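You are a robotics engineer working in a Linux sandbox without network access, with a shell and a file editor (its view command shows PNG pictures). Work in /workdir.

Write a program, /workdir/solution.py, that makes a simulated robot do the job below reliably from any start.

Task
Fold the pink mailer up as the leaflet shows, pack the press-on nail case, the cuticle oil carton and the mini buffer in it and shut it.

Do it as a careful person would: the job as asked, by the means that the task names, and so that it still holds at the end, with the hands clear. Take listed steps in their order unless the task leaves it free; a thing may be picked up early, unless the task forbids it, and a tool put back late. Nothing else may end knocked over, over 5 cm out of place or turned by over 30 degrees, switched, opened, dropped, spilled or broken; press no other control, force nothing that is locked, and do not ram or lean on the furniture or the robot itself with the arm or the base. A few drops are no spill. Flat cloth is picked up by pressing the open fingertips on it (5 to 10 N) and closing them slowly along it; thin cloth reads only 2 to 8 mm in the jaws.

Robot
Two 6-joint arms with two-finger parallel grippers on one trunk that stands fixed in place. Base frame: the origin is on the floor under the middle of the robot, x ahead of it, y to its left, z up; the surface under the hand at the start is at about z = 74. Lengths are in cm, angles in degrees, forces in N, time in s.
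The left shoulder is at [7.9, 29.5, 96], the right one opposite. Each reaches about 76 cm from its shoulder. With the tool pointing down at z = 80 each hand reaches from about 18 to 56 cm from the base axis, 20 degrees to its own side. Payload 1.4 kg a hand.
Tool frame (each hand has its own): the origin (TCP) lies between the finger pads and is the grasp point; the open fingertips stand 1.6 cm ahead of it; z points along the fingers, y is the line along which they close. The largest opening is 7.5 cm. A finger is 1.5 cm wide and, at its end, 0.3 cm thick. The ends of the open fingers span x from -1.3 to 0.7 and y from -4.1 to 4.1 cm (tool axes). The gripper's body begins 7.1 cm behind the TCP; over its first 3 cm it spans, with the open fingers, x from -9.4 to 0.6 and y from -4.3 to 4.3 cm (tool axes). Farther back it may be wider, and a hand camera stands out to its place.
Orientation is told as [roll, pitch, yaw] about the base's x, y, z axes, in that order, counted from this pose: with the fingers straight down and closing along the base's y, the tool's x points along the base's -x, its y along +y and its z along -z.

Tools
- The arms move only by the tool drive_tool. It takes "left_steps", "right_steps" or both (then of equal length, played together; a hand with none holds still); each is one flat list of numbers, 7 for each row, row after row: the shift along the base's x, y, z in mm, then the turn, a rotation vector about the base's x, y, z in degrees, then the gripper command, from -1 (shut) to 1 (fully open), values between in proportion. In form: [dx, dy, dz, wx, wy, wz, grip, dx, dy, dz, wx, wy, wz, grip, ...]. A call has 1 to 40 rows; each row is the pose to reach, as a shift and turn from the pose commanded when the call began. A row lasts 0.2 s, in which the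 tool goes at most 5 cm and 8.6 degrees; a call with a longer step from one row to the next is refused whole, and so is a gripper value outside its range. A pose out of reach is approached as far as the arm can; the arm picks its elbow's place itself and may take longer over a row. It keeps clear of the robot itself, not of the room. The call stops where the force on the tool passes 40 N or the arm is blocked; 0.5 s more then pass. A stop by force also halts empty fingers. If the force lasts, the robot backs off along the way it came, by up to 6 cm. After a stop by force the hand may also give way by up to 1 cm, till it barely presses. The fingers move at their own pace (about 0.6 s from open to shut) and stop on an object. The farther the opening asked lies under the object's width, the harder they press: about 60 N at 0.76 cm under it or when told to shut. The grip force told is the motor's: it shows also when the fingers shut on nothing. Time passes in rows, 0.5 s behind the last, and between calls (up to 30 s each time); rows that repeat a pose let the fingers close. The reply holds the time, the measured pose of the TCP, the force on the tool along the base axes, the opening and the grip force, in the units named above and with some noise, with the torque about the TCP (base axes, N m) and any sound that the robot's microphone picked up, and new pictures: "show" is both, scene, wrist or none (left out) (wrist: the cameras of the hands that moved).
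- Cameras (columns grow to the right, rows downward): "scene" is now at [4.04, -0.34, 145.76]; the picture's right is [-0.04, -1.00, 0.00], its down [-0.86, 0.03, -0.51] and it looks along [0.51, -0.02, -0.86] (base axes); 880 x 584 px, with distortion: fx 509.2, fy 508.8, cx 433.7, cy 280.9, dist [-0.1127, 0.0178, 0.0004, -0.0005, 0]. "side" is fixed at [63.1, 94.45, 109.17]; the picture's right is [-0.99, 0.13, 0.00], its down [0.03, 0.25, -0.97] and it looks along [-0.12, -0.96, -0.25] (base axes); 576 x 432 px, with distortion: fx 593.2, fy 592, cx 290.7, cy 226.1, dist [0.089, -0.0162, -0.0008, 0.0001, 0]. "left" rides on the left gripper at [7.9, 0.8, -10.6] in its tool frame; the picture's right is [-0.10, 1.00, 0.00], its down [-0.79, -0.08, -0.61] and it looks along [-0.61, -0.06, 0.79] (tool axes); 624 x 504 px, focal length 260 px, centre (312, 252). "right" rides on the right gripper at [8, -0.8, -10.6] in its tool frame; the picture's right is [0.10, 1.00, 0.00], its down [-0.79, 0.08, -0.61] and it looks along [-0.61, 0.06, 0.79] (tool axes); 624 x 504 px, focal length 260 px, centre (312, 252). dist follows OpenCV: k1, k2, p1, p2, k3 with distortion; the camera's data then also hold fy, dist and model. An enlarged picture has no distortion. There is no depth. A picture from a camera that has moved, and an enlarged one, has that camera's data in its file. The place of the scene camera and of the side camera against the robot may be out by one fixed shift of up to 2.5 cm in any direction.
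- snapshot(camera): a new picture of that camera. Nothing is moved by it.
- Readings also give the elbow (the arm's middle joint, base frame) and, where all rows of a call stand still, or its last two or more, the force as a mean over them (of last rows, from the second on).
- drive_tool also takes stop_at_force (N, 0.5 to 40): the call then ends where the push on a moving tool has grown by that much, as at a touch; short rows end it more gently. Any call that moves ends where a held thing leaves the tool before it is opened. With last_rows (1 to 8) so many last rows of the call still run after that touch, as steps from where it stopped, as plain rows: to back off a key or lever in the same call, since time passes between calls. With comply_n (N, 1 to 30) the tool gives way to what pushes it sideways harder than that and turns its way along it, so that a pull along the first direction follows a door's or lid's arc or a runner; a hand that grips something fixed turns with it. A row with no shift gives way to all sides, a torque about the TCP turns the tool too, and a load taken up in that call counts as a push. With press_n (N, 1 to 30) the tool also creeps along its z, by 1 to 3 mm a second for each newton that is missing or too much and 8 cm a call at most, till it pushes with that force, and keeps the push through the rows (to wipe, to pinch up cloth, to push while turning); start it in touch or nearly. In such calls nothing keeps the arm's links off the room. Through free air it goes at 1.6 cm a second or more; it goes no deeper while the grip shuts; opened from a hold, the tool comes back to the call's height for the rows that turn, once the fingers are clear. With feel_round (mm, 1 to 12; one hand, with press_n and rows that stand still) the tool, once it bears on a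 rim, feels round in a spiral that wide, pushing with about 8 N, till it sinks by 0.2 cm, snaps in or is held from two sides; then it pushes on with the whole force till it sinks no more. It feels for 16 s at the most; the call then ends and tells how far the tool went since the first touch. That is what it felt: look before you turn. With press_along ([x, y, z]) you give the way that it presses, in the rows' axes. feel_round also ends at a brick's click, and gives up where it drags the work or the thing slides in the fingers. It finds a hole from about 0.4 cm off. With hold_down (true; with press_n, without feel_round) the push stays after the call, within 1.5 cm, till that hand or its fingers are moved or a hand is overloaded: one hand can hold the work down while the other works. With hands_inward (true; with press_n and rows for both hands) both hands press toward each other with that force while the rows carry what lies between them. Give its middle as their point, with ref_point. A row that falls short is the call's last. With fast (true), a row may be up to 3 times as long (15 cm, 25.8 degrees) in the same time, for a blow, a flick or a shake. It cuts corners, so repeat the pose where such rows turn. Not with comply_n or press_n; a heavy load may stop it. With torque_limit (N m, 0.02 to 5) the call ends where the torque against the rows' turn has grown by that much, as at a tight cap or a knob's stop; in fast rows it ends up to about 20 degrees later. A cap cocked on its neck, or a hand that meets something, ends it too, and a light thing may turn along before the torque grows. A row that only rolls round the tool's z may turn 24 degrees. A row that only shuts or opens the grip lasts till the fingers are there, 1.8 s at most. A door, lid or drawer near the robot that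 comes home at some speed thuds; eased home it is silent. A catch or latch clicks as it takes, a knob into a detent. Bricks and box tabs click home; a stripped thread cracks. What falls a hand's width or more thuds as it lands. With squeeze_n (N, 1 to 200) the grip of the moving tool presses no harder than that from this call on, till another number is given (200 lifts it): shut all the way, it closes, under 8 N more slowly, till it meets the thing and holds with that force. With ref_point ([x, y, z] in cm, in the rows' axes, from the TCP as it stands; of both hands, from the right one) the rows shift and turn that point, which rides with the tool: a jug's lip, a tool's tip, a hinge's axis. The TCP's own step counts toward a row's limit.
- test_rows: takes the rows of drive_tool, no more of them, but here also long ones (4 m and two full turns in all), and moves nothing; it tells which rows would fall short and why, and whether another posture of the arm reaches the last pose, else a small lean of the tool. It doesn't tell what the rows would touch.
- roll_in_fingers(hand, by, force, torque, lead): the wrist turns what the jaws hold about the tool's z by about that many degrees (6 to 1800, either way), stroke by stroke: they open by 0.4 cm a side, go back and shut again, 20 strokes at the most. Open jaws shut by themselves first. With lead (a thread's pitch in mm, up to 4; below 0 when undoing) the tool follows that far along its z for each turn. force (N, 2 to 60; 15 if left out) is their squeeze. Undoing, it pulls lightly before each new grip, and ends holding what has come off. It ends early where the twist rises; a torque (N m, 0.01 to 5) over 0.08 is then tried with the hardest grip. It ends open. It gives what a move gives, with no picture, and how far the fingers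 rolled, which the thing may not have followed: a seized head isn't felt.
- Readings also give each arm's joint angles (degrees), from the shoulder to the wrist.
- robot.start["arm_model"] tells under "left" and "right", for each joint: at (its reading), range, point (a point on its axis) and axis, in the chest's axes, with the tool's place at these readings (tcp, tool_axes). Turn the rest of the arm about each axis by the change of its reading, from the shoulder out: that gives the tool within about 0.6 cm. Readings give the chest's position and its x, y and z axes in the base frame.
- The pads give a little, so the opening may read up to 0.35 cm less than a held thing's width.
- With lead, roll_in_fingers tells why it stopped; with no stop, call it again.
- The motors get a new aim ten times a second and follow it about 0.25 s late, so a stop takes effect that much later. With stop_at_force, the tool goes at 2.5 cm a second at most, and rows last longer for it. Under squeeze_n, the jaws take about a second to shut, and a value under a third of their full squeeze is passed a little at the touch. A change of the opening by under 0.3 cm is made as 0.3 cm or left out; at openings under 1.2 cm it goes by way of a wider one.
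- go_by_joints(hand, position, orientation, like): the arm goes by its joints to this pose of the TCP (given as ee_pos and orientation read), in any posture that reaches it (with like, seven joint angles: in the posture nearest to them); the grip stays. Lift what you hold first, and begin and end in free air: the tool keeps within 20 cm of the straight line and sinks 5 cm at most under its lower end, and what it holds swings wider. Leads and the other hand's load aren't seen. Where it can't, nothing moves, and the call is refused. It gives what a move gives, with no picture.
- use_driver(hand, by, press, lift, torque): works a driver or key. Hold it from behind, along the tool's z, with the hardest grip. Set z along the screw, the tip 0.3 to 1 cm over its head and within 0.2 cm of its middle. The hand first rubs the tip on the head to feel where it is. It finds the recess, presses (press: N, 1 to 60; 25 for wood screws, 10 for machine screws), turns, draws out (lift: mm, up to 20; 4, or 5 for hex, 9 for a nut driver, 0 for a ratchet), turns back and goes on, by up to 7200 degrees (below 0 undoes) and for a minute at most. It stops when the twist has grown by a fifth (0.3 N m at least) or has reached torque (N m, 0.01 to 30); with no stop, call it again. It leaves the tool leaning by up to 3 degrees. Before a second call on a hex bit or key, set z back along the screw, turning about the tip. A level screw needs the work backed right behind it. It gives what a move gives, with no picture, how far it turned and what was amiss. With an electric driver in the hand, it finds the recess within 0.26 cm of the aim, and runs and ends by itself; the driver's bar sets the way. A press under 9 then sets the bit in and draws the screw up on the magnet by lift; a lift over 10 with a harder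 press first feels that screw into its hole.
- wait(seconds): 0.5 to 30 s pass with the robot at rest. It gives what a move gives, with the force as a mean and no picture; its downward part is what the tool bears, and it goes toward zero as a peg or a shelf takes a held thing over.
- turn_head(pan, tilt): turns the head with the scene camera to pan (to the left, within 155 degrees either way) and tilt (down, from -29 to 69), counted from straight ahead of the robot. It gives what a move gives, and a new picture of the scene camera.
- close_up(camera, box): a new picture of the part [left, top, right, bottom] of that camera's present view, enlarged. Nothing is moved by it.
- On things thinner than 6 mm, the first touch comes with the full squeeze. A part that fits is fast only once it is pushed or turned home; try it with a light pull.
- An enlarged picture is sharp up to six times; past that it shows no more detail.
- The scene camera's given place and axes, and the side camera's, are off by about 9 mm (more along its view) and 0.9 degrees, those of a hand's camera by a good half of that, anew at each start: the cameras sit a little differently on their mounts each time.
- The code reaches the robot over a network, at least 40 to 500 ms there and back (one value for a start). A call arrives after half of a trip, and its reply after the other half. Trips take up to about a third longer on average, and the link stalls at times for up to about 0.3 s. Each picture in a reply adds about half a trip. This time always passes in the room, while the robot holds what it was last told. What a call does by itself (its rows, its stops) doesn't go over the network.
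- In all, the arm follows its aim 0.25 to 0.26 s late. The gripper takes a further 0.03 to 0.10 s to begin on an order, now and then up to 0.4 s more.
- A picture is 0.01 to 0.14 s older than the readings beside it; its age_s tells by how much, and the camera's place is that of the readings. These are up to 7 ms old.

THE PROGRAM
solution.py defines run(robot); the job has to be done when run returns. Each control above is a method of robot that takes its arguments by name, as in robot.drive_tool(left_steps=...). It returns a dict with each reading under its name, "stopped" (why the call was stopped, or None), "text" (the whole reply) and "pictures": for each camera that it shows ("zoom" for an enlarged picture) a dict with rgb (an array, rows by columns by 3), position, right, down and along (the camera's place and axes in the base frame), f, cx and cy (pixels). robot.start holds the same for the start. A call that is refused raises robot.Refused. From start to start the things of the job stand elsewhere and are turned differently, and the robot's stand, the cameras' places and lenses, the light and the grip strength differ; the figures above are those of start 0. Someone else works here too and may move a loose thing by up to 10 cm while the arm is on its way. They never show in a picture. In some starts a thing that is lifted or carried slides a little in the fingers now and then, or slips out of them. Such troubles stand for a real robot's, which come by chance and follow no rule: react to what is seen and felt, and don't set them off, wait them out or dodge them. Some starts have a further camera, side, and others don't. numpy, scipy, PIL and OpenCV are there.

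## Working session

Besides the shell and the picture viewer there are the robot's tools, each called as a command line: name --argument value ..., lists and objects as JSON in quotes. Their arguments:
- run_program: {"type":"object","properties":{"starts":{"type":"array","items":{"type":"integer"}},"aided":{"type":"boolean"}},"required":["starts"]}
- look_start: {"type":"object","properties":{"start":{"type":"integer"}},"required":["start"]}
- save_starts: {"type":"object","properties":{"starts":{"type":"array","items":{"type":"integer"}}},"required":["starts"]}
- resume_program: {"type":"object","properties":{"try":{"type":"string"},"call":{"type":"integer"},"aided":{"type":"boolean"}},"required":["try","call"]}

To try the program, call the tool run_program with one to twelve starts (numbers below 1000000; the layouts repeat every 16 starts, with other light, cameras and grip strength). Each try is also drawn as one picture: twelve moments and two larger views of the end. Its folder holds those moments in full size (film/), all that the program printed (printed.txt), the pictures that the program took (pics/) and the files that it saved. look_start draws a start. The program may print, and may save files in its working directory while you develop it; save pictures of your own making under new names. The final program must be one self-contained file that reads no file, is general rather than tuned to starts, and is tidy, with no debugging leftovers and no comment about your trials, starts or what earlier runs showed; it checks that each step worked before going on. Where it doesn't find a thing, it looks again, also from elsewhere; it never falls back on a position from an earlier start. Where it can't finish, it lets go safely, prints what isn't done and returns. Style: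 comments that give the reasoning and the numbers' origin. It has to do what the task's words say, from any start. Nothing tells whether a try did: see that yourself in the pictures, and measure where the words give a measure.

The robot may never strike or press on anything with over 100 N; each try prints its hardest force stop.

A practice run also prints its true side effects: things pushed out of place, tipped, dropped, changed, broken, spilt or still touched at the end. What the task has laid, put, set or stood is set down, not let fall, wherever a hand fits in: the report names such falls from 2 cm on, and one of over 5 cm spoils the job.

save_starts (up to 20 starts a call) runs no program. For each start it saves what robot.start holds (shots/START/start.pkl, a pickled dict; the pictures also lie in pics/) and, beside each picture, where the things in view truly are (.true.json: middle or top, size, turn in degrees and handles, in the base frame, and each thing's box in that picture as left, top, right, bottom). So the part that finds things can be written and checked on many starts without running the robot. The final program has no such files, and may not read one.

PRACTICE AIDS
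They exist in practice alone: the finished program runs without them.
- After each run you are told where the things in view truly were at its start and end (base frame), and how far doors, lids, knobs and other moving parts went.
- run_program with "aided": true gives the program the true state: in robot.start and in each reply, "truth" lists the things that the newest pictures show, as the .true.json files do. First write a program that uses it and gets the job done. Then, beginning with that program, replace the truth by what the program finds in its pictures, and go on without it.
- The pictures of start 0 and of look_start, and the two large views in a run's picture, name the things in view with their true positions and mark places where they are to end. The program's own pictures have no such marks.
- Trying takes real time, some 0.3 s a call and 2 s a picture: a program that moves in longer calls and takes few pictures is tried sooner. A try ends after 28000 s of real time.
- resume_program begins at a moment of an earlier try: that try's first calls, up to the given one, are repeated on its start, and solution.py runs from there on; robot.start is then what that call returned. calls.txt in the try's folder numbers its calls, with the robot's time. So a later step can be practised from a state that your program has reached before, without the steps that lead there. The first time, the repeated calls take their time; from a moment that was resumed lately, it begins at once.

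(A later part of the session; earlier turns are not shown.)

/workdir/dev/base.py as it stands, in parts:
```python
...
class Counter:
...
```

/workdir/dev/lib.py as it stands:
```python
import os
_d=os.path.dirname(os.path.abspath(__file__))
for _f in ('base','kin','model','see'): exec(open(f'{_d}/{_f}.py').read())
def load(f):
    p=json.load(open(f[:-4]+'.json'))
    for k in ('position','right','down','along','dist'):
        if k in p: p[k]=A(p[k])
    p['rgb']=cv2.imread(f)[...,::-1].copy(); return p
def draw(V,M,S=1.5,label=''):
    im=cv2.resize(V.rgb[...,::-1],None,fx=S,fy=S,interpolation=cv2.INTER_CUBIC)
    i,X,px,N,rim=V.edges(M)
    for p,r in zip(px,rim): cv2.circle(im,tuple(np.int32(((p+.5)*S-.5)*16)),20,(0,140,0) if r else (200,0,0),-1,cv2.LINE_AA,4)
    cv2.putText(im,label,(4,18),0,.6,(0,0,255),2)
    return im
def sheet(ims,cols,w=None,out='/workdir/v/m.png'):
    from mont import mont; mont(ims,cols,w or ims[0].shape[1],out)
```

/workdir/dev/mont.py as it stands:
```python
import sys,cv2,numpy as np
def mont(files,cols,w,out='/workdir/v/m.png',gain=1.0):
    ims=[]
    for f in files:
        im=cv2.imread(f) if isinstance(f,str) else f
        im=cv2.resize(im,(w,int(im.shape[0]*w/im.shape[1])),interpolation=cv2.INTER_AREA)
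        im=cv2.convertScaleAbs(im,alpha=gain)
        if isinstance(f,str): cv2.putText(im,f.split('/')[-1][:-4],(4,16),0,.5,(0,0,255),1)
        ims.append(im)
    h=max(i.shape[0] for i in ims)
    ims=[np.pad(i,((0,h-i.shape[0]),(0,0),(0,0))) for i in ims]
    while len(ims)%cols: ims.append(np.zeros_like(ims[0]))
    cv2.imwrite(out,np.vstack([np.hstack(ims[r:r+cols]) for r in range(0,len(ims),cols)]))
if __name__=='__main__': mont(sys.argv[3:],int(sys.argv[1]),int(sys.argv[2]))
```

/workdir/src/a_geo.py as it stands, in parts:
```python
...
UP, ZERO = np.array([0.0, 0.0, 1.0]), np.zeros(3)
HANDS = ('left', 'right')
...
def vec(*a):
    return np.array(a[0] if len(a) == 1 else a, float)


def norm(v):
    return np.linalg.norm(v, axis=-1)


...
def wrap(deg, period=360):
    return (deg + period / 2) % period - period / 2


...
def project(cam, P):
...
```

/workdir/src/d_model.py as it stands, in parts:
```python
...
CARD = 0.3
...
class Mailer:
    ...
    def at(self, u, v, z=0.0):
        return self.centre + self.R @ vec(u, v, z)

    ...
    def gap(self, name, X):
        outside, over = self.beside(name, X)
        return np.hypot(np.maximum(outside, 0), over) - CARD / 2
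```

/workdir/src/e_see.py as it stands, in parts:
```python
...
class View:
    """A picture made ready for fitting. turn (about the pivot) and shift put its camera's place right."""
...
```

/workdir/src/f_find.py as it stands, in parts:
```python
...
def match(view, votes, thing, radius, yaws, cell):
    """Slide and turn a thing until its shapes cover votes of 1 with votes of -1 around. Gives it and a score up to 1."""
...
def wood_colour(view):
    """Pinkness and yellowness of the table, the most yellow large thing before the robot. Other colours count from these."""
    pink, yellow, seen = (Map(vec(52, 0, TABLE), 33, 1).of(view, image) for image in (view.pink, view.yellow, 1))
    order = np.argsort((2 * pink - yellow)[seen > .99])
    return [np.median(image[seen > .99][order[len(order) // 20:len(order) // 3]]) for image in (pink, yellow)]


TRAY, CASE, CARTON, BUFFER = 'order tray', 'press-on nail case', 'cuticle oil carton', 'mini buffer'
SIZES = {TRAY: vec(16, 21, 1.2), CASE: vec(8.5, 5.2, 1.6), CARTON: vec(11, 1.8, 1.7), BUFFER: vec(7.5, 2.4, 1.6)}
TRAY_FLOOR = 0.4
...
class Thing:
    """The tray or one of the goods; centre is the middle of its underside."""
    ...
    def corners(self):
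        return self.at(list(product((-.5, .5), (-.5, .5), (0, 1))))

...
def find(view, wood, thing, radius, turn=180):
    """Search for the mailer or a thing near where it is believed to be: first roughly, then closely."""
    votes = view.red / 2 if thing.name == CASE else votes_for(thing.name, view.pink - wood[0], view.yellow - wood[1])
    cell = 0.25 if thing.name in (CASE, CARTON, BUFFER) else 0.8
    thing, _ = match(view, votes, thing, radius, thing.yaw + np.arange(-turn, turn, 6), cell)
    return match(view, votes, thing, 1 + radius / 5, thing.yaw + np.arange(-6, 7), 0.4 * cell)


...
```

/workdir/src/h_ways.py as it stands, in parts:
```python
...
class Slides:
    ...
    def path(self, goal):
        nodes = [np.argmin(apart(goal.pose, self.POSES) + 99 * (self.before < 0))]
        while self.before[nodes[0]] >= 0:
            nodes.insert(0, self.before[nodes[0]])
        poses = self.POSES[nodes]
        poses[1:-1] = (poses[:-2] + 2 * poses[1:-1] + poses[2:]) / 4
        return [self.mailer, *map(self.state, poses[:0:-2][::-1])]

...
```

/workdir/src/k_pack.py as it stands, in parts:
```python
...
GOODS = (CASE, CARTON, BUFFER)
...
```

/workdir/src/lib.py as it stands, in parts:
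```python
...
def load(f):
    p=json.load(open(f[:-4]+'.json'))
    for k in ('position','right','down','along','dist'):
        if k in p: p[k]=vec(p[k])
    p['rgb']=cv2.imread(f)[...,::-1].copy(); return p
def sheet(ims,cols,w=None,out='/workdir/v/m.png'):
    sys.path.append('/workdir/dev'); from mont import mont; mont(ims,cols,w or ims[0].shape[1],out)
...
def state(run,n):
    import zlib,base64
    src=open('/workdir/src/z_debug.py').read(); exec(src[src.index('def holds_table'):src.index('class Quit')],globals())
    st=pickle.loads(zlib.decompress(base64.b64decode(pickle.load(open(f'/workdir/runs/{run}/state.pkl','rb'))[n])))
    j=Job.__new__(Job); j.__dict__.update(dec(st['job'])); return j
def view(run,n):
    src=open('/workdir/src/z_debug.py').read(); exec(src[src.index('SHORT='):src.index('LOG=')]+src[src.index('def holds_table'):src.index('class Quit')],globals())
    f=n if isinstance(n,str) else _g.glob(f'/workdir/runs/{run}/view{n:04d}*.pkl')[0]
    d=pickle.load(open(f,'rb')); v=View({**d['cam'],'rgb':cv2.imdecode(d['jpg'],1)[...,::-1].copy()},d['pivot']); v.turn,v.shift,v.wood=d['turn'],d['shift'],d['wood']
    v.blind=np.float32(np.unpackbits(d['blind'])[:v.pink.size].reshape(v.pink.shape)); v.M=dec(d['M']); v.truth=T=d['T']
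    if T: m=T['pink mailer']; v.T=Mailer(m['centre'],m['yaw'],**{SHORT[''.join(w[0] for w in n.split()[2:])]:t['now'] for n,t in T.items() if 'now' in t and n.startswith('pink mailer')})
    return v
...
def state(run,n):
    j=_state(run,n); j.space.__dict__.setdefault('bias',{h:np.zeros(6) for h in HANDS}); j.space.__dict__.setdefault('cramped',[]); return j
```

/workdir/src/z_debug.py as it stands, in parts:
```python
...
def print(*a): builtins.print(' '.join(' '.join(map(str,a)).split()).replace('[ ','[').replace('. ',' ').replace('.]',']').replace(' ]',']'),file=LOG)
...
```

```bash
cd /workdir/src; grep -n "pack\|tray" ../runs/134_start48/log.txt | head -3; ./lg 134_start48 560 | cut -c1-230
```

```text
143:== 558 pack the press-on nail case (2578s, t=1259)
145:564 goods tray[-35.9 25.2 0]14 case[-34.5 19.3 0.4]14 true[-34.8 19.4 0.4]14 t0 carton[-36.1 26.2 0.4]14 true[-36.5 26.5 0.4]14 t0 buffer[-37.4 31.6 0.4]15 true[-37.8 31.9 0.4]14 t0
149:578 goods tray[-33.1 16.4 0]11 case[-31.8 10.1 0.4]11 true[-32.1 10.2 0.4]11 t0 carton[-33.1 17.1 0.4]11 true[-33.5 17.3 0.4]11 t0 buffer[-34.2 22.6 0.4]10 true[-34.6 22.8 0.4]11 t0
560 stock 
564 goods tray[-35.9 25.2 0]14 case[-34.5 19.3 0.4]14 true[-34.8 19.4 0.4]14 t0 carton[-36.1 26.2 0.4]14 true[-36.5 26.5 0.4]14 t0 buffer[-37.4 31.6 0
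564 PLAN press_on 0.8 l [5 -8] z[-0.1 0.5 -0.9] x[0.2 -0.8 -0.5]
566 look_at True 0.9
574 stock 
578 goods tray[-33.1 16.4 0]11 case[-31.8 10.1 0.4]11 true[-32.1 10.2 0.4]11 t0 carton[-33.1 17.1 0.4]11 true[-33.5 17.3 0.4]11 t0 buffer[-34.2 22.6 0
== 578 pack the press-on nail case 2623s
580 stock 
584 goods tray[-33.1 16.4 0]11 case[-31.9 10.1 0.4]11 true[-32.1 10.2 0.4]11 t0 carton[-33.1 17.1 0.4]11 true[-33.5 17.3 0.4]11 t0 buffer[-34.2 22.6 0
584 PLAN pick_and_put 1.5 l [0 -16 -2.6 1.8 180] z[0.5 0.2 -0.8] x[-0.9 0.1 -0.5]
586 look_at True 0.4
588 look_at True 0.4
598 in_hand [-0.1 0 0]
604 PLAN look_in 2.5 r [0 0] z[0 0 -1] x[1 -0 0]
607 look_in case[-2.5 1.7 0.3]-2 true[-2.4 1.6 0.3]-1 t0 True
== 607 pack the cuticle oil carton 2699s
610 stock 
613 goods tray[-33.1 16.4 0]11 carton[-33.1 17.1 0.4]11 true[-33.5 17.3 0.4]11 t0 buffer[-34.2 22.6 0.4]10 true[-34.5 22.8 0.4]11 t0
613 PLAN pick_and_put 2.0 l [-15.8 16 -1.5 -2.9 180] z[0.5 -0.2 -0.8] x[-0.9 -0.1 -0.5]
615 look_at False 0.0
617 look_at True 4.1
Trying to pack the cuticle oil carton: the jaws missed the cuticle oil carton.
631 stock 
== 631 pack the cuticle oil carton 2751s
633 stock 
636 goods tray[-33.1 16.4 0]11 carton[-33.2 17.4 0.4]14 true[-33.5 17.6 0.4]14 t0 buffer[-34.2 22.6 0.4]10 true[-34.5 22.8 0.4]11 t0
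636 PLAN pick_and_put 2.0 l [-15.8 16 -1.5 -2.9 180] z[0.5 -0.2 -0.8] x[-0.9 -0.1 -0.5]
638 look_at False 0.0
640 look_at True 3.8
Trying to pack the cuticle oil carton: the jaws missed the cuticle oil carton.
654 stock 
== 654 pack the cuticle oil carton 2799s
656 stock 
659 goods tray[-33.1 16.4 0]11 carton[-33.2 17.8 0.4]14 true[-33.5 18 0.4]14 t0 buffer[-34.2 22.6 0.4]10 true[-34.5 22.8 0.4]11 t0
659 SLIDE [39.9 -5.7 -97.9] [37 -9 -90] [-4 -8.6] front
661 look l 0.5 front~90/91 
665 grip front 0.21
671 stock {x=37.1 y=-8.1 yaw=-89}
671 PLAN pick_and_put 2.5 l [-15.8 -16 -1.5 -2.9 0] z[0.3 -0.3 -0.9] x[-1 -0.1 -0.2]
673 look_at True 0.6
675 look_at True 0.2
685 look l 0.4 {lid=-64}
686 in_hand [0.1 -0.2 0]
694 PLAN look_in 2.5 r [0 0] z[0 0 -1] x[1 -0 0]
697 look_in carton[-1 -2.7 0.3]1 true[-1 -2.6 0.2]0 t0 True
== 697 pack the mini buffer 2922s
700 stock 
702 goods tray[-32.8 24.6 0]2 buffer[-32.8 31 0.4]2 true[-33.4 31.1 0.4]2 t0
702 PLAN press_on 2.5 l [2.5 -8] z[0 0 -1] x[-1 -0 0]
704 look_at False 0.0
Trying to pack the mini buffer: the tray is not where it was.
713 stock 
== 713 pack the mini buffer 2962s
715 stock 
717 goods tray[-32.8 24.6 0]2 buffer[-32.8 31 0.4]2 true[-33.4 31.1 0.4]2 t0
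717 PLAN press_on 2.5 l [2.5 -8] z[0 0 -1] x[-1 -0 0]
719 look_at False 0.0
Trying to pack the mini buffer: the tray is not where it was.
728 stock 
== 728 pack the mini buffer 2995s
730 stock 
732 goods tray[-32.8 24.6 0]2 buffer[-32.8 31 0.4]2 true[-33.4 31.1 0.4]2 t0
732 PLAN press_on 2.5 l [2.5 -8] z[0 0 -1] x[-1 -0 0]
734 look_at False 0.0
Trying to pack the mini buffer: the tray is not where it was.
743 stock 
== 743 pack the mini buffer 3027s
745 stock 
747 goods tray[-32.8 24.6 0]2 buffer[-32.8 31 0.4]2 true[-33.4 31.1 0.4]2 t0
747 PLAN press_on 2.5 l [2.5 -8] z[0 0 -1] x[-1 -0 0]
749 look_at True 0.7
757 stock 
759 goods tray[-25.8 15.7 0]3 buffer[-25.9 22.1 0.4]2 true[-26.4 22.2 0.4]2 t0
== 759 pack the mini buffer 3065s
761 stock 
763 goods tray[-25.8 15.7 0]3 buffer[-25.9 22.1 0.4]2 true[-26.4 22.2 0.4]2 t0
763 PLAN pick_and_put 1.8 l [-14 16 5.7 0.7 270] z[0.2 0.5 -0.8] x[0.1 -0.9 -0.5]
765 look_at False 0.0
767 look_at False 0.0
Trying to pack the mini buffer: the mini buffer is not where it was.
776 stock 
== 776 pack the mini buffer 3095s
778 stock 
780 goods tray[-25.8 15.7 0]3 buffer[-25.9 22.1 0.4]2 true[-26.4 22.2 0.4]2 t0
780 PLAN pick_and_put 1.8 l [-14 16 5.7 0.7 270] z[0.2 0.5 -0.8] x[0.1 -0.9 -0.5]
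782 look_at False 0.0
784 look_at False 0.0
Trying to pack the mini buffer: the mini buffer is not where it was.
793 stock 
795 stock 
Not done: pack the mini buffer, put the tray back, set the wings square, shut the lid, bend the tuck flap.
```

```bash
cd /workdir/src; cat > t.py <<'E'
from lib import *
ims=[]
j=state('134_start48',759); print(j.woods,j.wood)
for n,name in ((615,CARTON),(617,CARTON),(704,TRAY),(749,TRAY),(765,BUFFER),(767,BUFFER)):
    v=view('134_start48',n); im=v.rgb[...,::-1].copy(); im[v.blind>0]=im[v.blind>0]*.7
    T=v.truth; k=[k for k in T if name.split()[-1] in k][0]
    t=Thing(name,vec(T[k]['centre'])-SIZES[name]*UP/2,T[k]['yaw'])
    for p in project(v.camera,t.corners()): cv2.circle(im,tuple(np.int32(p)),3,(0,0,255),-1)
    f,s=find(v,j.woods['left'],t,3,12); print(n,name,f.centre-t.centre,s,wood_colour(v))
    ims.append(im)
sheet(ims,3,560)
E
python3 t.py
```

```text
{'left': [np.float32(-0.13466872), np.float32(0.21516103)], 'right': [np.float32(-0.12705994), np.float32(0.31527886)]} [np.float32(-0.07999487), np.float32(0.24842498)]
615 cuticle oil carton [ 0.  -0.5  0. ] 0.030702775344252586 [np.float32(-0.028428799), np.float32(0.3535534)]
617 cuticle oil carton [-3.4  -2.35  0.  ] 0.10060009896755218 [np.float32(-0.024753856), np.float32(0.3551265)]
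704 order tray [-0.32 -1.12  0.  ] 0.20138272235393523 [np.float32(-0.03145429), np.float32(0.34761056)]
749 order tray [-0.32 -0.8   0.  ] 0.26438864116668703 [np.float32(-0.031416997), np.float32(0.3455614)]
765 mini buffer [-0.25 -0.25  0.  ] 0.10537248104810715 [np.float32(-0.023234129), np.float32(0.32098588)]
767 mini buffer [-0.25  0.    0.  ] 0.11344511061906815 [np.float32(-0.021410841), np.float32(0.31754047)]
```

View /workdir/v/m.png

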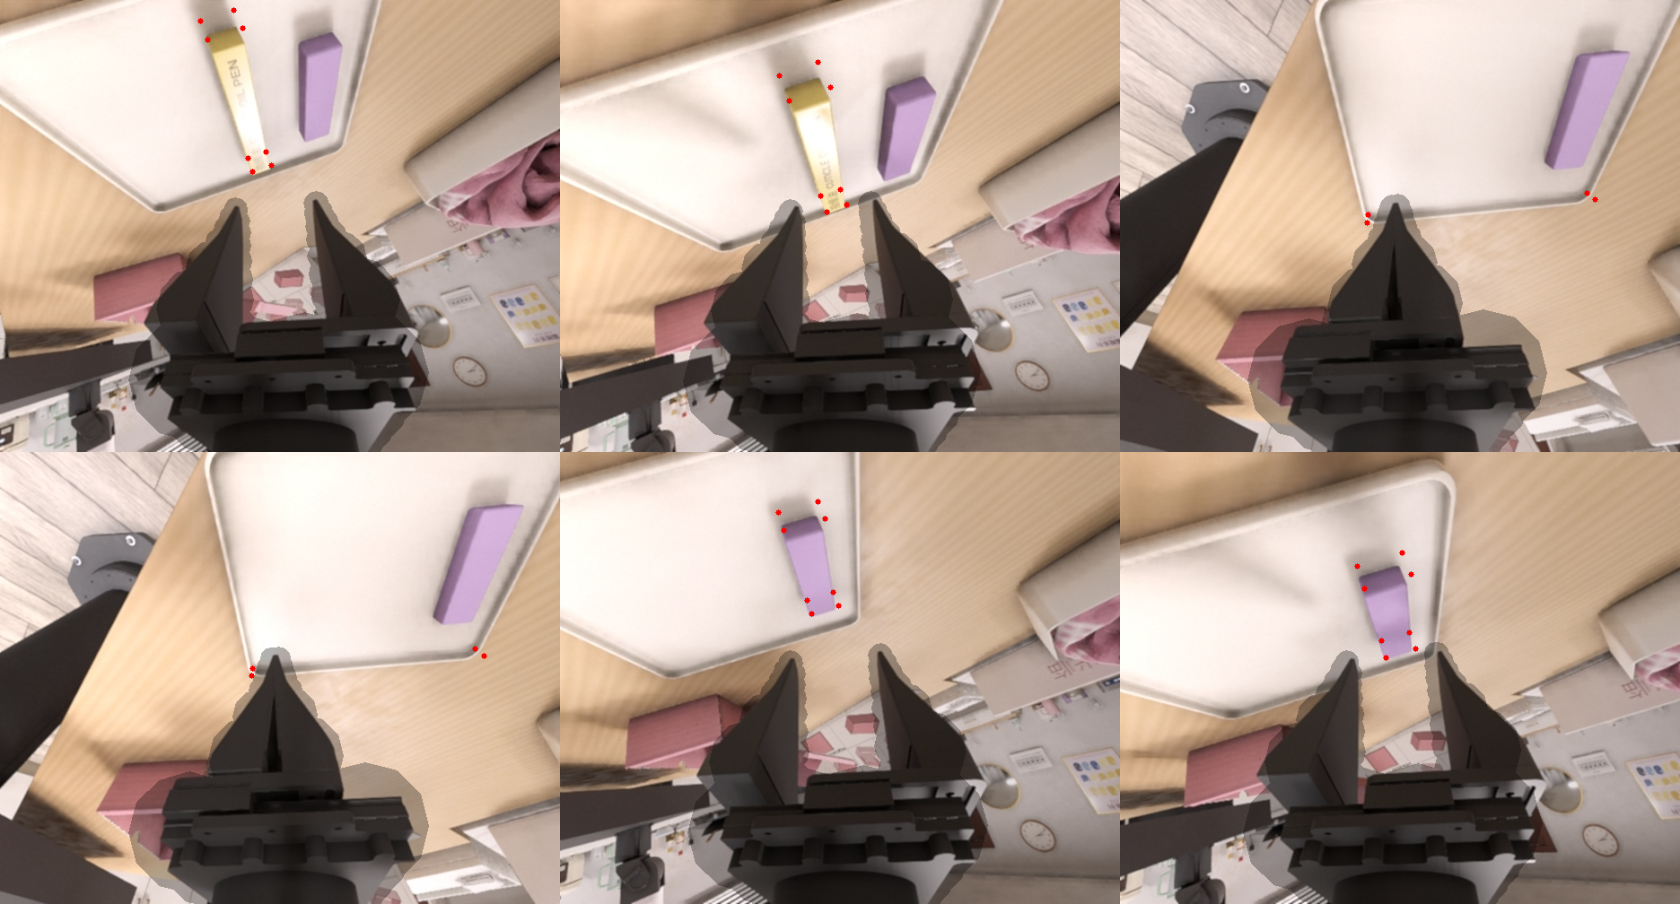

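```bash
cd /workdir/src; cat > t.py <<'E'
from lib import *
import re
from multiprocessing import Pool
def one(d):
    out={}
    for f in sorted(_g.glob(d+'/view*[lr].pkl')):
        try: v=view('',f)
        except Exception as e: continue
        out[os.path.basename(f)[4:-4]]=[float(a) for a in wood_colour(v)]
    for h in HANDS:
        p=d+f'/pics/000_{h}.png'
        if os.path.exists(p): out['0000'+h[0]]=[float(a) for a in wood_colour(View(load(p)))]
    return d,out
import glob as _g
ds=[d for r in (125,130,134) for d in sorted(_g.glob(f'/workdir/runs/{r}_start*'))]
with Pool(2) as P: W=dict(P.map(one,ds))
pickle.dump(W,open('/workdir/woods.pkl','wb'))
w=W['/workdir/runs/134_start48']
print(*[f'{k}:{a[0]:.2f},{a[1]:.2f}' for k,a in sorted(w.items()) if k[-1]=='l'])
for d,w in W.items():
    s=d.split('/')[-1]
    for h in 'lr':
        A=np.array([a for k,a in sorted(w.items()) if k[-1]==h]); g=2*A[:,0]-A[:,1]; o=np.argsort(g)
        s+=f' | first{A[0]} min{A[o[0]]} q25{A[o[len(o)//4]]}'
    print(s)
E
time python3 t.py
```

```text
0000l:-0.03,0.32 0005l:-0.05,0.33 0026l:-0.04,0.35 0036l:-0.03,0.34 0091l:-0.04,0.35 0093l:-0.03,0.35 0100l:-0.04,0.35 0102l:-0.03,0.33 0116l:-0.03,0.34 0118l:-0.03,0.34 0134l:-0.04,0.35 0150l:-0.04,0.33 0194l:0.03,0.19 0223l:-0.04,0.33 0244l:-0.03,0.36 0265l:-0.03,0.36 0288l:-0.03,0.35 0306l:0.01,0.26 0325l:-0.04,0.36 0340l:-0.04,0.35 0345l:-0.01,0.34 0357l:-0.02,0.33 0410l:-0.06,0.33 0424l:-0.05,0.31 0426l:-0.06,0.30 0441l:-0.04,0.33 0453l:-0.02,0.31 0476l:-0.03,0.36 0498l:-0.02,0.38 0510l:-0.03,0.36 0566l:-0.14,0.22 0586l:-0.03,0.36 0588l:-0.03,0.36 0597l:-0.03,0.37 0598l:-0.01,0.32 0615l:-0.03,0.35 0617l:-0.02,0.36 0638l:-0.03,0.35 0640l:-0.03,0.35 0661l:-0.02,0.38 0673l:-0.04,0.36 0675l:-0.04,0.37 0685l:-0.01,0.28 0686l:-0.03,0.40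 0704l:-0.03,0.35 0719l:-0.03,0.34 0734l:-0.03,0.34 0749l:-0.03,0.35 0765l:-0.02,0.32 0767l:-0.02,0.32 0782l:-0.02,0.32 0784l:-0.02,0.32
125_start16 | first[-0.07  0.31] min[-0.1  0.4] q25[-0.07  0.37] | first[-0.06  0.34] min[-0.07  0.37] q25[-0.07  0.35]
125_start17 | first[-0.09  0.31] min[-0.11  0.37] q25[-0.1   0.35] | first[-0.09  0.39] min[-0.09  0.42] q25[-0.09  0.39]
125_start18 | first[-0.06  0.31] min[-0.07  0.39] q25[-0.06  0.35] | first[-0.08  0.24] min[-0.1   0.28] q25[-0.09  0.26]
125_start20 | first[-0.11  0.19] min[-0.13  0.22] q25[-0.11  0.23] | first[-0.09  0.36] min[-0.1   0.39] q25[-0.1   0.38]
125_start22 | first[-0.06  0.23] min[-0.09  0.3 ] q25[-0.08  0.29] | first[-0.09  0.33] min[-0.08  0.45] q25[-0.1   0.33]
125_start24 | first[-0.07  0.27] min[-0.09  0.33] q25[-0.08  0.33] | first[-0.08  0.39] min[-0.07  0.47] q25[-0.08  0.4 ]
125_start25 | first[-0.04  0.2 ] min[-0.07  0.3 ] q25[-0.06  0.28] | first[-0.04  0.23] min[-0.06  0.28] q25[-0.05  0.28]
125_start26 | first[-0.12  0.31] min[-0.15  0.37] q25[-0.14  0.37] | first[-0.09  0.37] min[-0.08  0.43] q25[-0.08  0.39]
125_start27 | first[-0.08  0.31] min[-0.09  0.39] q25[-0.09  0.33] | first[-0.1   0.32] min[-0.11  0.34] q25[-0.11  0.34]
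125_start28 | first[-0.09  0.37] min[-0.14  0.49] q25[-0.13  0.43] | first[-0.09  0.32] min[-0.13  0.39] q25[-0.13  0.39]
125_start30 | first[-0.04  0.32] min[-0.06  0.41] q25[-0.05  0.35] | first[-0.09  0.35] min[-0.09  0.39] q25[-0.09  0.35]
125_start31 | first[-0.09  0.32] min[-0.12  0.44] q25[-0.11  0.37] | first[-0.08  0.36] min[-0.09  0.38] q25[-0.08  0.37]
130_start32 | first[-0.05  0.31] min[-0.06  0.39] q25[-0.06  0.34] | first[-0.1   0.24] min[-0.11  0.26] q25[-0.1   0.25]
130_start33 | first[-0.1   0.28] min[-0.11  0.34] q25[-0.09  0.37] | first[-0.1   0.36] min[-0.09  0.49] q25[-0.11  0.36]
130_start34 | first[-0.04  0.27] min[-0.05  0.32] q25[-0.05  0.28] | first[-0.08  0.18] min[-0.09  0.23] q25[-0.09  0.21]
130_start35 | first[-0.08  0.31] min[-0.09  0.37] q25[-0.07  0.31] | first[-0.07  0.35] min[-0.08  0.36] q25[-0.07  0.35]
130_start36 | first[-0.09  0.31] min[-0.1   0.37] q25[-0.1   0.33] | first[-0.13  0.35] min[-0.14  0.38] q25[-0.13  0.38]
130_start37 | first[-0.15  0.41] min[-0.16  0.46] q25[-0.16  0.45] | first[-0.12  0.38] min[-0.13  0.43] q25[-0.13  0.42]
130_start38 | first[-0.04  0.29] min[-0.06  0.37] q25[-0.05  0.35] | first[-0.1  0.3] min[-0.1   0.33] q25[-0.1   0.31]
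130_start39 | first[-0.05  0.31] min[-0.07  0.42] q25[-0.07  0.36] | first[-0.09  0.32] min[-0.1   0.36] q25[-0.1   0.35]
130_start42 | first[-0.09  0.31] min[-0.12  0.45] q25[-0.1   0.39] | first[-0.11  0.36] min[-0.1   0.45] q25[-0.12  0.36]
130_start44 | first[-0.03  0.26] min[-0.07  0.4 ] q25[-0.06  0.34] | first[-0.05  0.34] min[-0.04  0.41] q25[-0.05  0.34]
130_start45 | first[-0.08  0.34] min[-0.1   0.42] q25[-0.09  0.37] | first[-0.07  0.34] min[-0.07  0.38] q25[-0.07  0.34]
130_start47 | first[-0.05  0.42] min[-0.08  0.56] q25[-0.08  0.48] | first[-0.13  0.37] min[-0.13  0.43] q25[-0.14  0.37]
134_start48 | first[-0.03  0.32] min[-0.14  0.22] q25[-0.02  0.38] | first[-0.09  0.33] min[-0.13  0.31] q25[-0.09  0.34]
134_start49 | first[-0.11  0.32] min[-0.14  0.43] q25[-0.12  0.37] | first[-0.1  0.4] min[-0.1   0.51] q25[-0.1   0.42]
134_start51 | first[-0.08  0.39] min[-0.1   0.46] q25[-0.08  0.42] | first[-0.15  0.36] min[-0.16  0.39] q25[-0.14  0.38]
134_start52 | first[-0.04  0.32] min[-0.05  0.38] q25[-0.04  0.34] | first[-0.06  0.37] min[-0.08  0.38] q25[-0.05  0.39]
134_start53 | first[-0.13  0.02] min[-0.15  0.13] q25[-0.14  0.05] | first[-0.06  0.27] min[-0.07  0.32] q25[-0.06  0.29]
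134_start56 | first[-0.06  0.26] min[-0.08  0.37] q25[-0.07  0.33] | first[-0.07  0.34] min[-0.08  0.37] q25[-0.08  0.35]
134_start57 | first[-0.06  0.21] min[-0.09  0.27] q25[-0.08  0.26] | first[-0.06  0.33] min[-0.06  0.36] q25[-0.06  0.35]
134_start58 | first[-0.07  0.36] min[-0.09  0.48] q25[-0.09  0.43] | first[-0.11  0.39] min[-0.12  0.43] q25[-0.12  0.39]
134_start59 | first[-0.07  0.32] min[-0.09  0.41] q25[-0.08  0.38] | first[-0.1  0.3] min[-0.09  0.39] q25[-0.1   0.32]
134_start60 | first[-0.1   0.29] min[-0.23  0.29] q25[-0.21  0.3 ] | first[-0.08  0.48] min[-0.13  0.5 ] q25[-0.1   0.53]
134_start62 | first[-0.09  0.27] min[-0.11  0.38] q25[-0.1   0.32] | first[-0.1   0.33] min[-0.12  0.4 ] q25[-0.12  0.36]
134_start63 | first[-0.06  0.32] min[-0.08  0.43] q25[-0.07  0.37] | first[-0.07  0.41] min[-0.07  0.45] q25[-0.07  0.42]
real	0m16.506s
user	0m22.503s
sys	0m3.152s
```

```bash
cd /workdir/src; cat > gd.py <<'E'
from lib import *
import re, glob as _g
from multiprocessing import Pool
W=pickle.load(open('/workdir/woods.pkl','rb'))
def wood_at(d,n,h,q=5):
    A=sorted([a for k,a in W[d].items() if k[-1]==h and int(k[:4])<=n],key=lambda w:2*w[0]-w[1]); return A[len(A)//q] if q else A[0]
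def cases():
    for d in W:
        name=plan=None
        for l in open(d+'/log.txt'):
            m=re.match(r'== \d+ pack the (.*?) \(',l)
            if m: name=m[1]
            m=re.match(r'\d+ PLAN (\w+)',l)
            if m: plan=m[1]
            m=re.match(r'(\d+) (look_at|in_hand|look_in|goods)',l)
            if m:
                n=int(m[1])
                if m[2]=='goods':
                    for k in range(n,n-14,-1):
                        f=f'{d}/view{k:04d}h.pkl'
                        if os.path.exists(f):
                            c=pickle.load(open(f,'rb'))['cam']
                            if 'dist' in c and np.any(c['dist']) and abs(c['along'][1])<.08 and c['along'][2]<-.8: yield d,k,'h','head',None; break
                else:
                    for h in 'lr':
                        if os.path.exists(f'{d}/view{n:04d}{h}.pkl'): yield d,n,h,m[2],TRAY if plan=='press_on' else name
def true_thing(v,name):
    T=v.truth; k=[k for k in T if name.split()[-1] in k][0]
    return Thing(name,vec(T[k]['centre'])-SIZES[name]*UP/2,T[k]['yaw'])
def tag(d,n): return d.split('_start')[-1]+':'+str(n)
E
cat > t.py <<'E'
from gd import *
def one(c):
    d,n,h,kind,name=c; v=view('',f'{d}/view{n:04d}{h}.pkl'); out=[]
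    w=v.wood if h=='h' else wood_at(d,n,h)
    if kind=='look_at':
        t=true_thing(v,name); f,s=find(v,w,t,3,12); out.append((kind,name,True,s,norm(f.centre-t.centre),tag(d,n)))
    if kind=='look_in':
        for name in GOODS:
            t=true_thing(v,name); inside=v.T.gap('base',t.centre)<2
            f,s=find(v,w,Thing(name,v.M.at(0,0,CARD),0),9,90); out.append((kind,name,inside,s,norm(f.centre-t.centre),tag(d,n)))
    if kind=='head':
        tray=true_thing(v,TRAY)
        for name in GOODS:
            t=true_thing(v,name); inside=v.T.gap('base',t.centre)>2
            f,s=find(v,w,Thing(name,tray.centre+TRAY_FLOOR*UP,0),42,90 if name!=CASE else 180); out.append((kind,name,inside,s,norm(f.centre-t.centre),tag(d,n)))
    return out
C=list(cases()); print(len(C))
with Pool(2) as P: R=sum(P.map(one,C),[])
pickle.dump(R,open('/tmp/R.pkl','wb'))
for kind in ('look_at','look_in','head'):
    for name in (TRAY,*GOODS):
        r=[x for x in R if x[:2]==(kind,name)]
        if not r: continue
        good=sorted([x for x in r if x[4]<3.2],key=lambda x:x[3]); bad=sorted([x for x in r if x[4]>=3.2],key=lambda x:-x[3])
        print(kind,name.split()[-1],len(good),'low:',*[f'{x[3]:.2f}@{x[5]}' for x in good[:7]],'med %.2f'%np.median([x[3] for x in good]),'\n    false',len(bad),*[f'{x[3]:.2f}@{x[5]}'+'!'*int(x[2]) for x in bad[:6]],'missed',[x[5] for x in bad if x[2]])
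E
time python3 t.py
```

```text
503multiprocessing.pool.RemoteTraceback: 
"""
Traceback (most recent call last):
  File "/workdir/src/t.py", line 12, in one
    tray=true_thing(v,TRAY)
  File "/workdir/src/gd.py", line 28, in true_thing
    T=v.truth; k=[k for k in T if name.split()[-1] in k][0]
                 ~~~~~~~~~~~~~~~~~~~~~~~~~~~~~~~~~~~~~~~^^^
IndexError: list index out of range
"""

The above exception was the direct cause of the following exception:

Traceback (most recent call last):
  File "/workdir/src/t.py", line 18, in <module>
    with Pool(2) as P: R=sum(P.map(one,C),[])
                             ~~~~~^^^^^^^
IndexError: list index out of range

real	0m21.291s
user	0m36.052s
sys	0m2.741s
```

```bash
cd /workdir/src; cat > t2.py <<'E'
from gd import *
from collections import Counter
C=Counter()
for d in W:
    f=sorted(_g.glob(d+'/view*h.pkl'))[-1]; T=pickle.load(open(f,'rb'))['T']
    C[tuple((k,tuple(t.get('size',()))) for k,t in T.items() if 'pink mailer' not in k and k not in GOODS)]+=1
for k,n in C.items(): print(n,k)
E
python3 t2.py | cut -c1-500; ./lg 134_start59 640 | cut -c1-200
```

```text
640 goods tray[-26.3 14.8 0]35 buffer[-22.1 9.2 0.4]37 true[-22.2 9.2 0.4]37 t0
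640 PLAN pick_and_put 1.8 l [0 16 5.7 0.7 270] z[0.2 0.5 -0.8] x[0.1 -0.9 -0.5]
642 look_at True 0.2
644 look_at True 0.3
654 in_hand [-0.1 0.4 0]
660 PLAN look_in 2.5 r [0 0] z[0 0 -1] x[1 0 0]
663 look_in buffer[5.5 0.8 0.3]-90 true[5.5 0.7 0.3]-90 t0 True
== 663 put the tray back 2977s
663 PLAN press_on 2.5 l [-5 -2.7] z[0.2 0.1 -1] x[-0.9 0.4 -0.1]
667 look_at True 0.3
675 stock 
676 goods tray[-18.6 31.2 0]35
== 676 put the tray back 3016s
676 PLAN press_on 2.5 l [-5 -4] z[0.4 0.3 -0.9] x[-0.9 0.5 -0.2]
678 look_at True 0.2
686 stock 
687 goods tray[-19.9 29.2 0]35
== 687 bend the tuck flap 3045s
687 SLIDE [37.3 -8.5 -90] [40 -3 -160] [6.5 -8.6] front
689 look r 0.5 front~90/90 
692 grip front 0.2
698 stock {x=40.2 y=-3.5 yaw=-160}
698 SLIDE [40.3 -3.4 -160] [40 -6 -170] [6.5 -8.6] front
700 look l 0.4 front~90/90 
704 grip front 0.2
710 stock {y=-5.1 yaw=-169}
710 PLAN carry 0.3 r| l
717 look r 0.5 lid~-62/-60 tuck~0/1 
720 grip tuck 0.2
730 measure r 0.3 lid~-51/-51 tuck~79/79 {back=91 lid=-51 tuck=79}
== 730 shut the lid 3213s
732 SLIDE [40.2 -5.3 -168.7] [43 -3 -170] [6.5 -8.6] front
734 look l 0.6 front~90/90 
737 grip front 0.2
743 stock {lid=-54 x=42.6 y=-2.9}
743 PLAN tuck_in 1.3 r| l
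750 look r 0.2 lid~-54/-54 tuck~81/79 {topL=87 innerL=93}
753-757 follow tuck 134/137 [1.2 4.1 5.8] {tuck=137}
759 measure r 0.4 lid~-53/-54 tuck~146/137 
759-766 follow lid 39/40 tuck 140/141 [1.2 5.6 2.6] {lid=40 tuck=141}
770 measure r 0.8 lid~41/42 tuck~143/141 {y=-3.7}
770-774 follow lid 71/72 tuck 127/130 [2 7.6 4.6] {lid=72 tuck=130}
785 stock lid~91/91 tuck~85/88 {lid=91 tuck=88 wingR=89}
The mailer is folded, packed and shut.Traceback (most recent call last):
  File "/workdir/src/t2.py", line 5, in <module>
    f=sorted(_g.glob(d+'/view*h.pkl'))[-1]; T=pickle.load(open(f,'rb'))['T']
             ^^
NameError: name '_g' is not defined
```

```bash
cd /workdir/src; sed -i '1a import glob as _g' t2.py; python3 t2.py | cut -c1-600; ls ../runs/134_start59 | grep -v -E 'view|fit'; ls ../runs/134_start59/film
```

```text
2 (('mailer leaflet', (42.0, 19.3, 26.5)), ('cream order tray', (16.0, 21.0, 1.2)), ('shirt basket', (20.0, 28.5, 7.0)))
2 (('mailer leaflet', (42.0, 19.3, 26.5)),)
5 (('cream order tray', (16.0, 21.0, 1.2)), ('pink staff t-shirt', ()), ('shirt basket', (20.0, 28.5, 7.0)))
4 (('cream order tray', (16.0, 21.0, 1.2)),)
18 (('mailer leaflet', (42.0, 19.3, 26.5)), ('cream order tray', (16.0, 21.0, 1.2)))
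2 (('cream order tray', (16.0, 21.0, 1.2)), ('mailer leaflet', (42.0, 19.3, 26.5)), ('pink staff t-shirt', ()), ('shirt basket', (20.0, 28.5, 7.0)))
1 (('mailer leaflet', (42.0, 19.3, 26.5)), ('cream order tray', (16.0, 21.0, 1.2)), ('shirt basket', (20.0, 28.5, 7.0)), ('pink staff t-shirt', ()))
1 (('cream order tray', (16.0, 21.0, 1.2)), ('mailer leaflet', (42.0, 19.3, 26.5)))
1 (('mailer leaflet', (42.0, 19.3, 26.5)), ('cream order tray', (16.0, 21.0, 1.2)), ('pink staff t-shirt', ()), ('shirt basket', (20.0, 28.5, 7.0)))
calls.txt
film
film.png
log.txt
pics
printed.txt
solution.py
state.pkl
trace.txt
00_0s.png
01_97s.png
02_215s.png
03_422s.png
04_753s.png
05_1041s.png
06_1213s.png
07_1331s.png
08_1505s.png
09_1553s.png
10_1634s.png
11_1798s.png
```

```bash
cd /workdir/src; cat > t2.py <<'E'
from gd import *
import glob as _g
for d in W:
    fs=sorted(_g.glob(d+'/view*h.pkl')); last=None; out=[]
    for f in fs:
        T=pickle.load(open(f,'rb'))['T'].get('cream order tray')
        if T:
            x=vec(*T['centre'][:2],T['yaw'])
            if last is None or norm((x-last)*(1,1,.2))>.7: out.append(f"{f[-9:-5]}:{x.round(1)}"); last=x
    if len(out)!=1: print(d.split('/')[-1],*out)
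E
python3 t2.py | sed 's/  */ /g' | cut -c1-420; python3 /workdir/dev/mont.py 2 800 ../runs/134_start59/film/00_0s.png ../runs/134_start59/film/11_1798s.png
```

```text
125_start16 0003:[70.2 27.2 96. ] 0499:[60.5 25.4 89. ] 0557:[61.7 25.3 89. ] 0603:[62.6 25.2 89. ] 0649:[53.5 18.6 87. ] 0711:[71.5 28.1 87. ]
125_start17
125_start22
125_start27 0003:[ 62. 8. -20.] 0097:[ 64.3 10.8 -30. ] 0510:[ 51.9 18.7 -29. ] 0625:[ 66.5 9.7 -29. ]
125_start28 0369:[ 67.4 13. -54. ] 0505:[ 52.7 16.8 -55. ] 0608:[ 68. 12.6 -55. ]
125_start31 0456:[ 56.6 13.8 -138. ] 0596:[ 56.7 16.6 -138. ]
130_start32 0581:[60.1 25.3 91. ] 0661:[49. 15.7 90. ] 0701:[71.2 28.1 90. ]
130_start38 0457:[ 55.3 8.7 156. ] 0572:[ 70.4 3.2 156. ]
130_start42 0150:[ 55. 9.7 -153. ] 0598:[ 57.8 21.4 -151. ] 0702:[ 55.4 9. -150. ]
130_start44 0003:[ 67.4 13. -54. ] 0557:[ 52.7 16.5 -56. ] 0672:[ 67.8 13.1 -56. ]
130_start47 0095:[ 54.1 11.7 -130. ] 0595:[ 56.4 16.7 -136. ] 0723:[ 52.9 10.6 -137. ]
134_start48 0573:[60.7 25.5 93. ] 0756:[52. 18.3 93. ]
134_start58 0132:[ 55. 9.7 -153. ] 0559:[ 55.4 20.9 -152. ] 0663:[ 55.5 8.9 -150. ]
134_start59 0003:[ 62. 8. -20.] 0392:[ 66.1 11.5 -39. ] 0526:[ 51.9 17.7 -54. ] 0674:[ 68.8 10.2 -55. ] 0685:[ 66.3 11.2 -55. ]
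134_start63 0103:[ 54.1 11.7 -130. ] 0531:[ 56.5 16.9 -132. ] 0635:[ 53. 10.6 -133. ]
```

View /workdir/v/m.png

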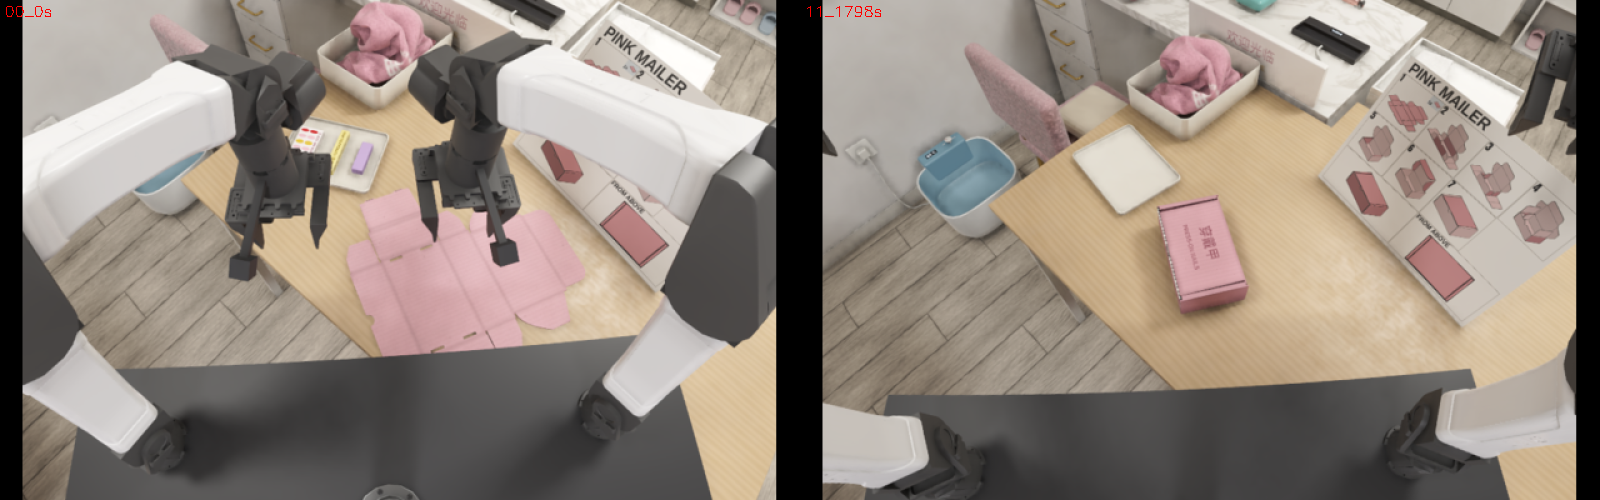

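```bash
cd /workdir/src; cat > t2.py <<'E'
from gd import *
for d in W:
    run=d.split('/')[-1]; last=None; out=[]
    for n in pickle.load(open(d+'/state.pkl','rb')):
        j=state(run,n); t=j.space.things.get(TRAY)
        if j.tray_home is not None: break
        if t:
            x=vec(*t.centre[:2],t.yaw)
            if last is None or norm(x[:2]-last[:2])>2 or abs(wrap(x[2]-last[2],180))>5: out.append(f"{n}:{x.round(1)}"); last=x
    if len(out)!=1: print(run,*out)
E
python3 t2.py | sed 's/  */ /g' | cut -c1-300; ./lg 134_start59 0 130 | cut -c1-200; grep -n "def press_on" -A32 h_ways.py
```

```text
125_start16 3:[ 71. 28.7 -84. ] 69:[ 70.5 26. -84. ]
125_start18 3:[ 48.1 25.3 -43. ] 59:[ 45.6 23.4 -43. ]
125_start20 3:[ 42.5 14.6 -40. ] 132:[ 44.9 13.5 -41. ]
125_start22 3:[ 68.8 5. -25. ] 158:[ 69.4 3.1 -26. ]
125_start24 3:[ 60.9 7.7 -32. ] 72:[ 59.6 5.3 -32. ] 346:[ 60.6 9.6 -626. ] 381:[ 60.3 5.6 -754. ]
125_start27 3:[ 61.1 6.3 -21. ] 69:[ 64.1 10.3 -30. ]
125_start28 3:[ 67.5 15.9 -53. ] 55:[ 67.2 13.5 -53. ]
125_start30 3:[ 35.3 15.9 -21. ] 53:[ 38.5 16.7 -22. ]
125_start31 3:[ 53.4 7.9 -130. ] 38:[ 53.9 10.6 -130. ] 392:[ 56.3 13. -138. ]
130_start32 3:[ 68.3 24.7 -85. ] 515:[ 69.6 26.3 -85. ]
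130_start34 3:[ 48.1 21.5 -43. ] 18:[ 46.5 23.6 -44. ]
130_start36 3:[ 42.5 12.7 -40. ] 58:[ 44.8 13.5 -42. ]
130_start37 3:[ 58.7 12.5 -42. ] 55:[ 55.8 11.7 -45. ]
130_start38 3:[ 70.5 4.2 -24. ] 68:[ 68.4 3.1 -24. ]
130_start39 3:[ 50.2 13.8 -29. ] 60:[ 48.3 12.2 -29. ]
130_start44 3:[ 65.4 11.1 -54. ] 173:[ 67. 12.5 -54. ]
130_start47 3:[ 52. 13. -129.] 66:[ 53.6 11.1 -130. ]
134_start49 3:[ 53.1 9.5 -75. ] 76:[ 57.1 10.8 -77. ]
134_start51 3:[ 49.4 20.7 -180. ] 82:[ 50.2 18. -179. ]
134_start56 3:[ 56.9 2.3 -31. ] 67:[ 58.8 5.5 -32. ] 483:[ 60.9 9. -277. ] 603:[ 58.4 4.5 -392. ]
134_start59 3:[ 60.3 7.9 -21. ] 69:[ 66.2 11.1 -39. ]
134_start62 3:[ 36.6 17.5 -21. ] 599:[ 38.5 16.7 -22. ]
134_start63 3:[ 56.3 10.1 -131. ] 326:[ 54.4 10.9 -131. ]
== 0 find the mailer 0s
3 stock {x=28.8 y=-9.6 yaw=-161}
== 3 bend the wings 12s
3 SLIDE [26.9 -9.4 -161.7] [31 -6 -130] [-5 9] 7.5
13 stock {x=33.0 y=-4.5 yaw=-145}
13 SLIDE [32.4 -4.8 -145.2] [31 -6 -130] [-5 3] 7.5
23 stock {yaw=-139}
23 SLIDE [32.5 -4.3 -139.1] [31 -6 -130] [-5 3] 7.5
33 stock {y=-3.8 yaw=-135}
33 PLAN flip_up 2.5 r| l
49 measure r 0.1 wingR~21/22 {wingR=22}
49 PLAN sweep_over 2.0 r| l
51 look r 0.2 wingR~22/22 
55-64 follow wingR 168/172 [7.2 -4 3.9] {wingR=172}
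69 measure r 0.5 wingR~92/91 {wingR=91}
== 69 bend the wings 418s
71 SLIDE [32.5 -4.3 -133.2] [31 -12 -90] [10.6 18.5] wingR
73 look r 0.6 wingR~92/91 
75 grip wingR 0.2
81 stock {wingR=86 x=30.8 y=-12.3 yaw=-90}
81 PLAN flip_up 0.9 l| r
97 measure l 0.4 wingL~20/21 {wingL=21}
97 PLAN sweep_over 2.5 l| r
106 look l 0.3 wingL~20/21 
110-120 follow wingL 168/172 [-7.9 -7.7 4.4] {wingL=172}
125 measure l 0.2 wingL~93/92 {wingL=92}
== 125 raise the back wall 617s
127 SLIDE [30.9 -12.3 -92.4] [37 -6 -120] [10.6 18.5] wingR
129 look r 0.3 wingR~87/86 
18:def press_on(spots, force=22, path=(), tray=None, jaws=0, cost=0.0, after=None):
19-    """Fingertips stand on the mailer's base or in the tray, to hold it or to drag it along a path. Open, they can turn it too."""
20-    def steps(mailer, turn, spot):
21-        def pose(thing):
22-            R = thing.R @ turn
23-            return thing.centre + spot @ thing.R[:, :2].T + (TRAY_FLOOR if tray else CARD) * UP - R[..., 2] * TIP + corner_drop(R), R
24-        p, R = pose(tray or mailer)
25-        yield Step(p + (6 if tray else 4) * UP, R, jaws, ZERO, mailer)
26-        yield Step(p + UP, R, jaws, ZERO, mailer)
27-        yield Step(p, R, jaws, -force * UP, mailer)
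28-        for before, state in zip(path, path[1:]):
29-            drag = GRIP_OF_TABLE * unit(pose(state)[0] - pose(before)[0])
30-            yield Step(*pose(state), jaws, force * (drag - UP), mailer if tray else state)
31-    R, lean = leaning((0, 15, 30, 45) if tray else (0, 11, 22, 32), 12 if jaws else 8)
32-    level = np.abs(R[:, 2, 1]) * jaws < 0.1
33-    return Way(steps, (R[level], 0.7 * (lean[level] / 32) ** 2), spots, ('table', TRAY if tray else 'base'), cost=cost, after=after)
34-
35-
36-def rock_back():
37-    """Shut fingertips press on the raised lid. The mailer rocks about its back crease, and what lay flat leaves the table."""
38-    def steps(mailer, turn, spot):
39-        R, rocked = mailer.R @ turn, mailer.but(base=ROCK)
40-        offset = corner_drop(R) - R[..., 2] * TIP
41-        yield Step(mailer.on('lid', spot, CARD / 2) + offset + 3 * UP, R, 0, ZERO, mailer)
42-        yield Step(mailer.on('lid', spot, CARD / 2) + offset, R, 0, ZERO, mailer)
43-        yield Step(rocked.on('lid', spot, CARD / 2) + offset, R, 0, ZERO, rocked)
44-    R, lean = leaning((0, 15, 30))
45-    return Way(steps, (R, lean / 100), [(0, 19), (0, 16.5)], ('lid',))
46-
47-
48-def flip_up(name, force):
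49-    """The outer finger's pad slides against a flat edge, bears hard on it, and carries it up by friction."""
50-    def steps(mailer, turn, spot):
```

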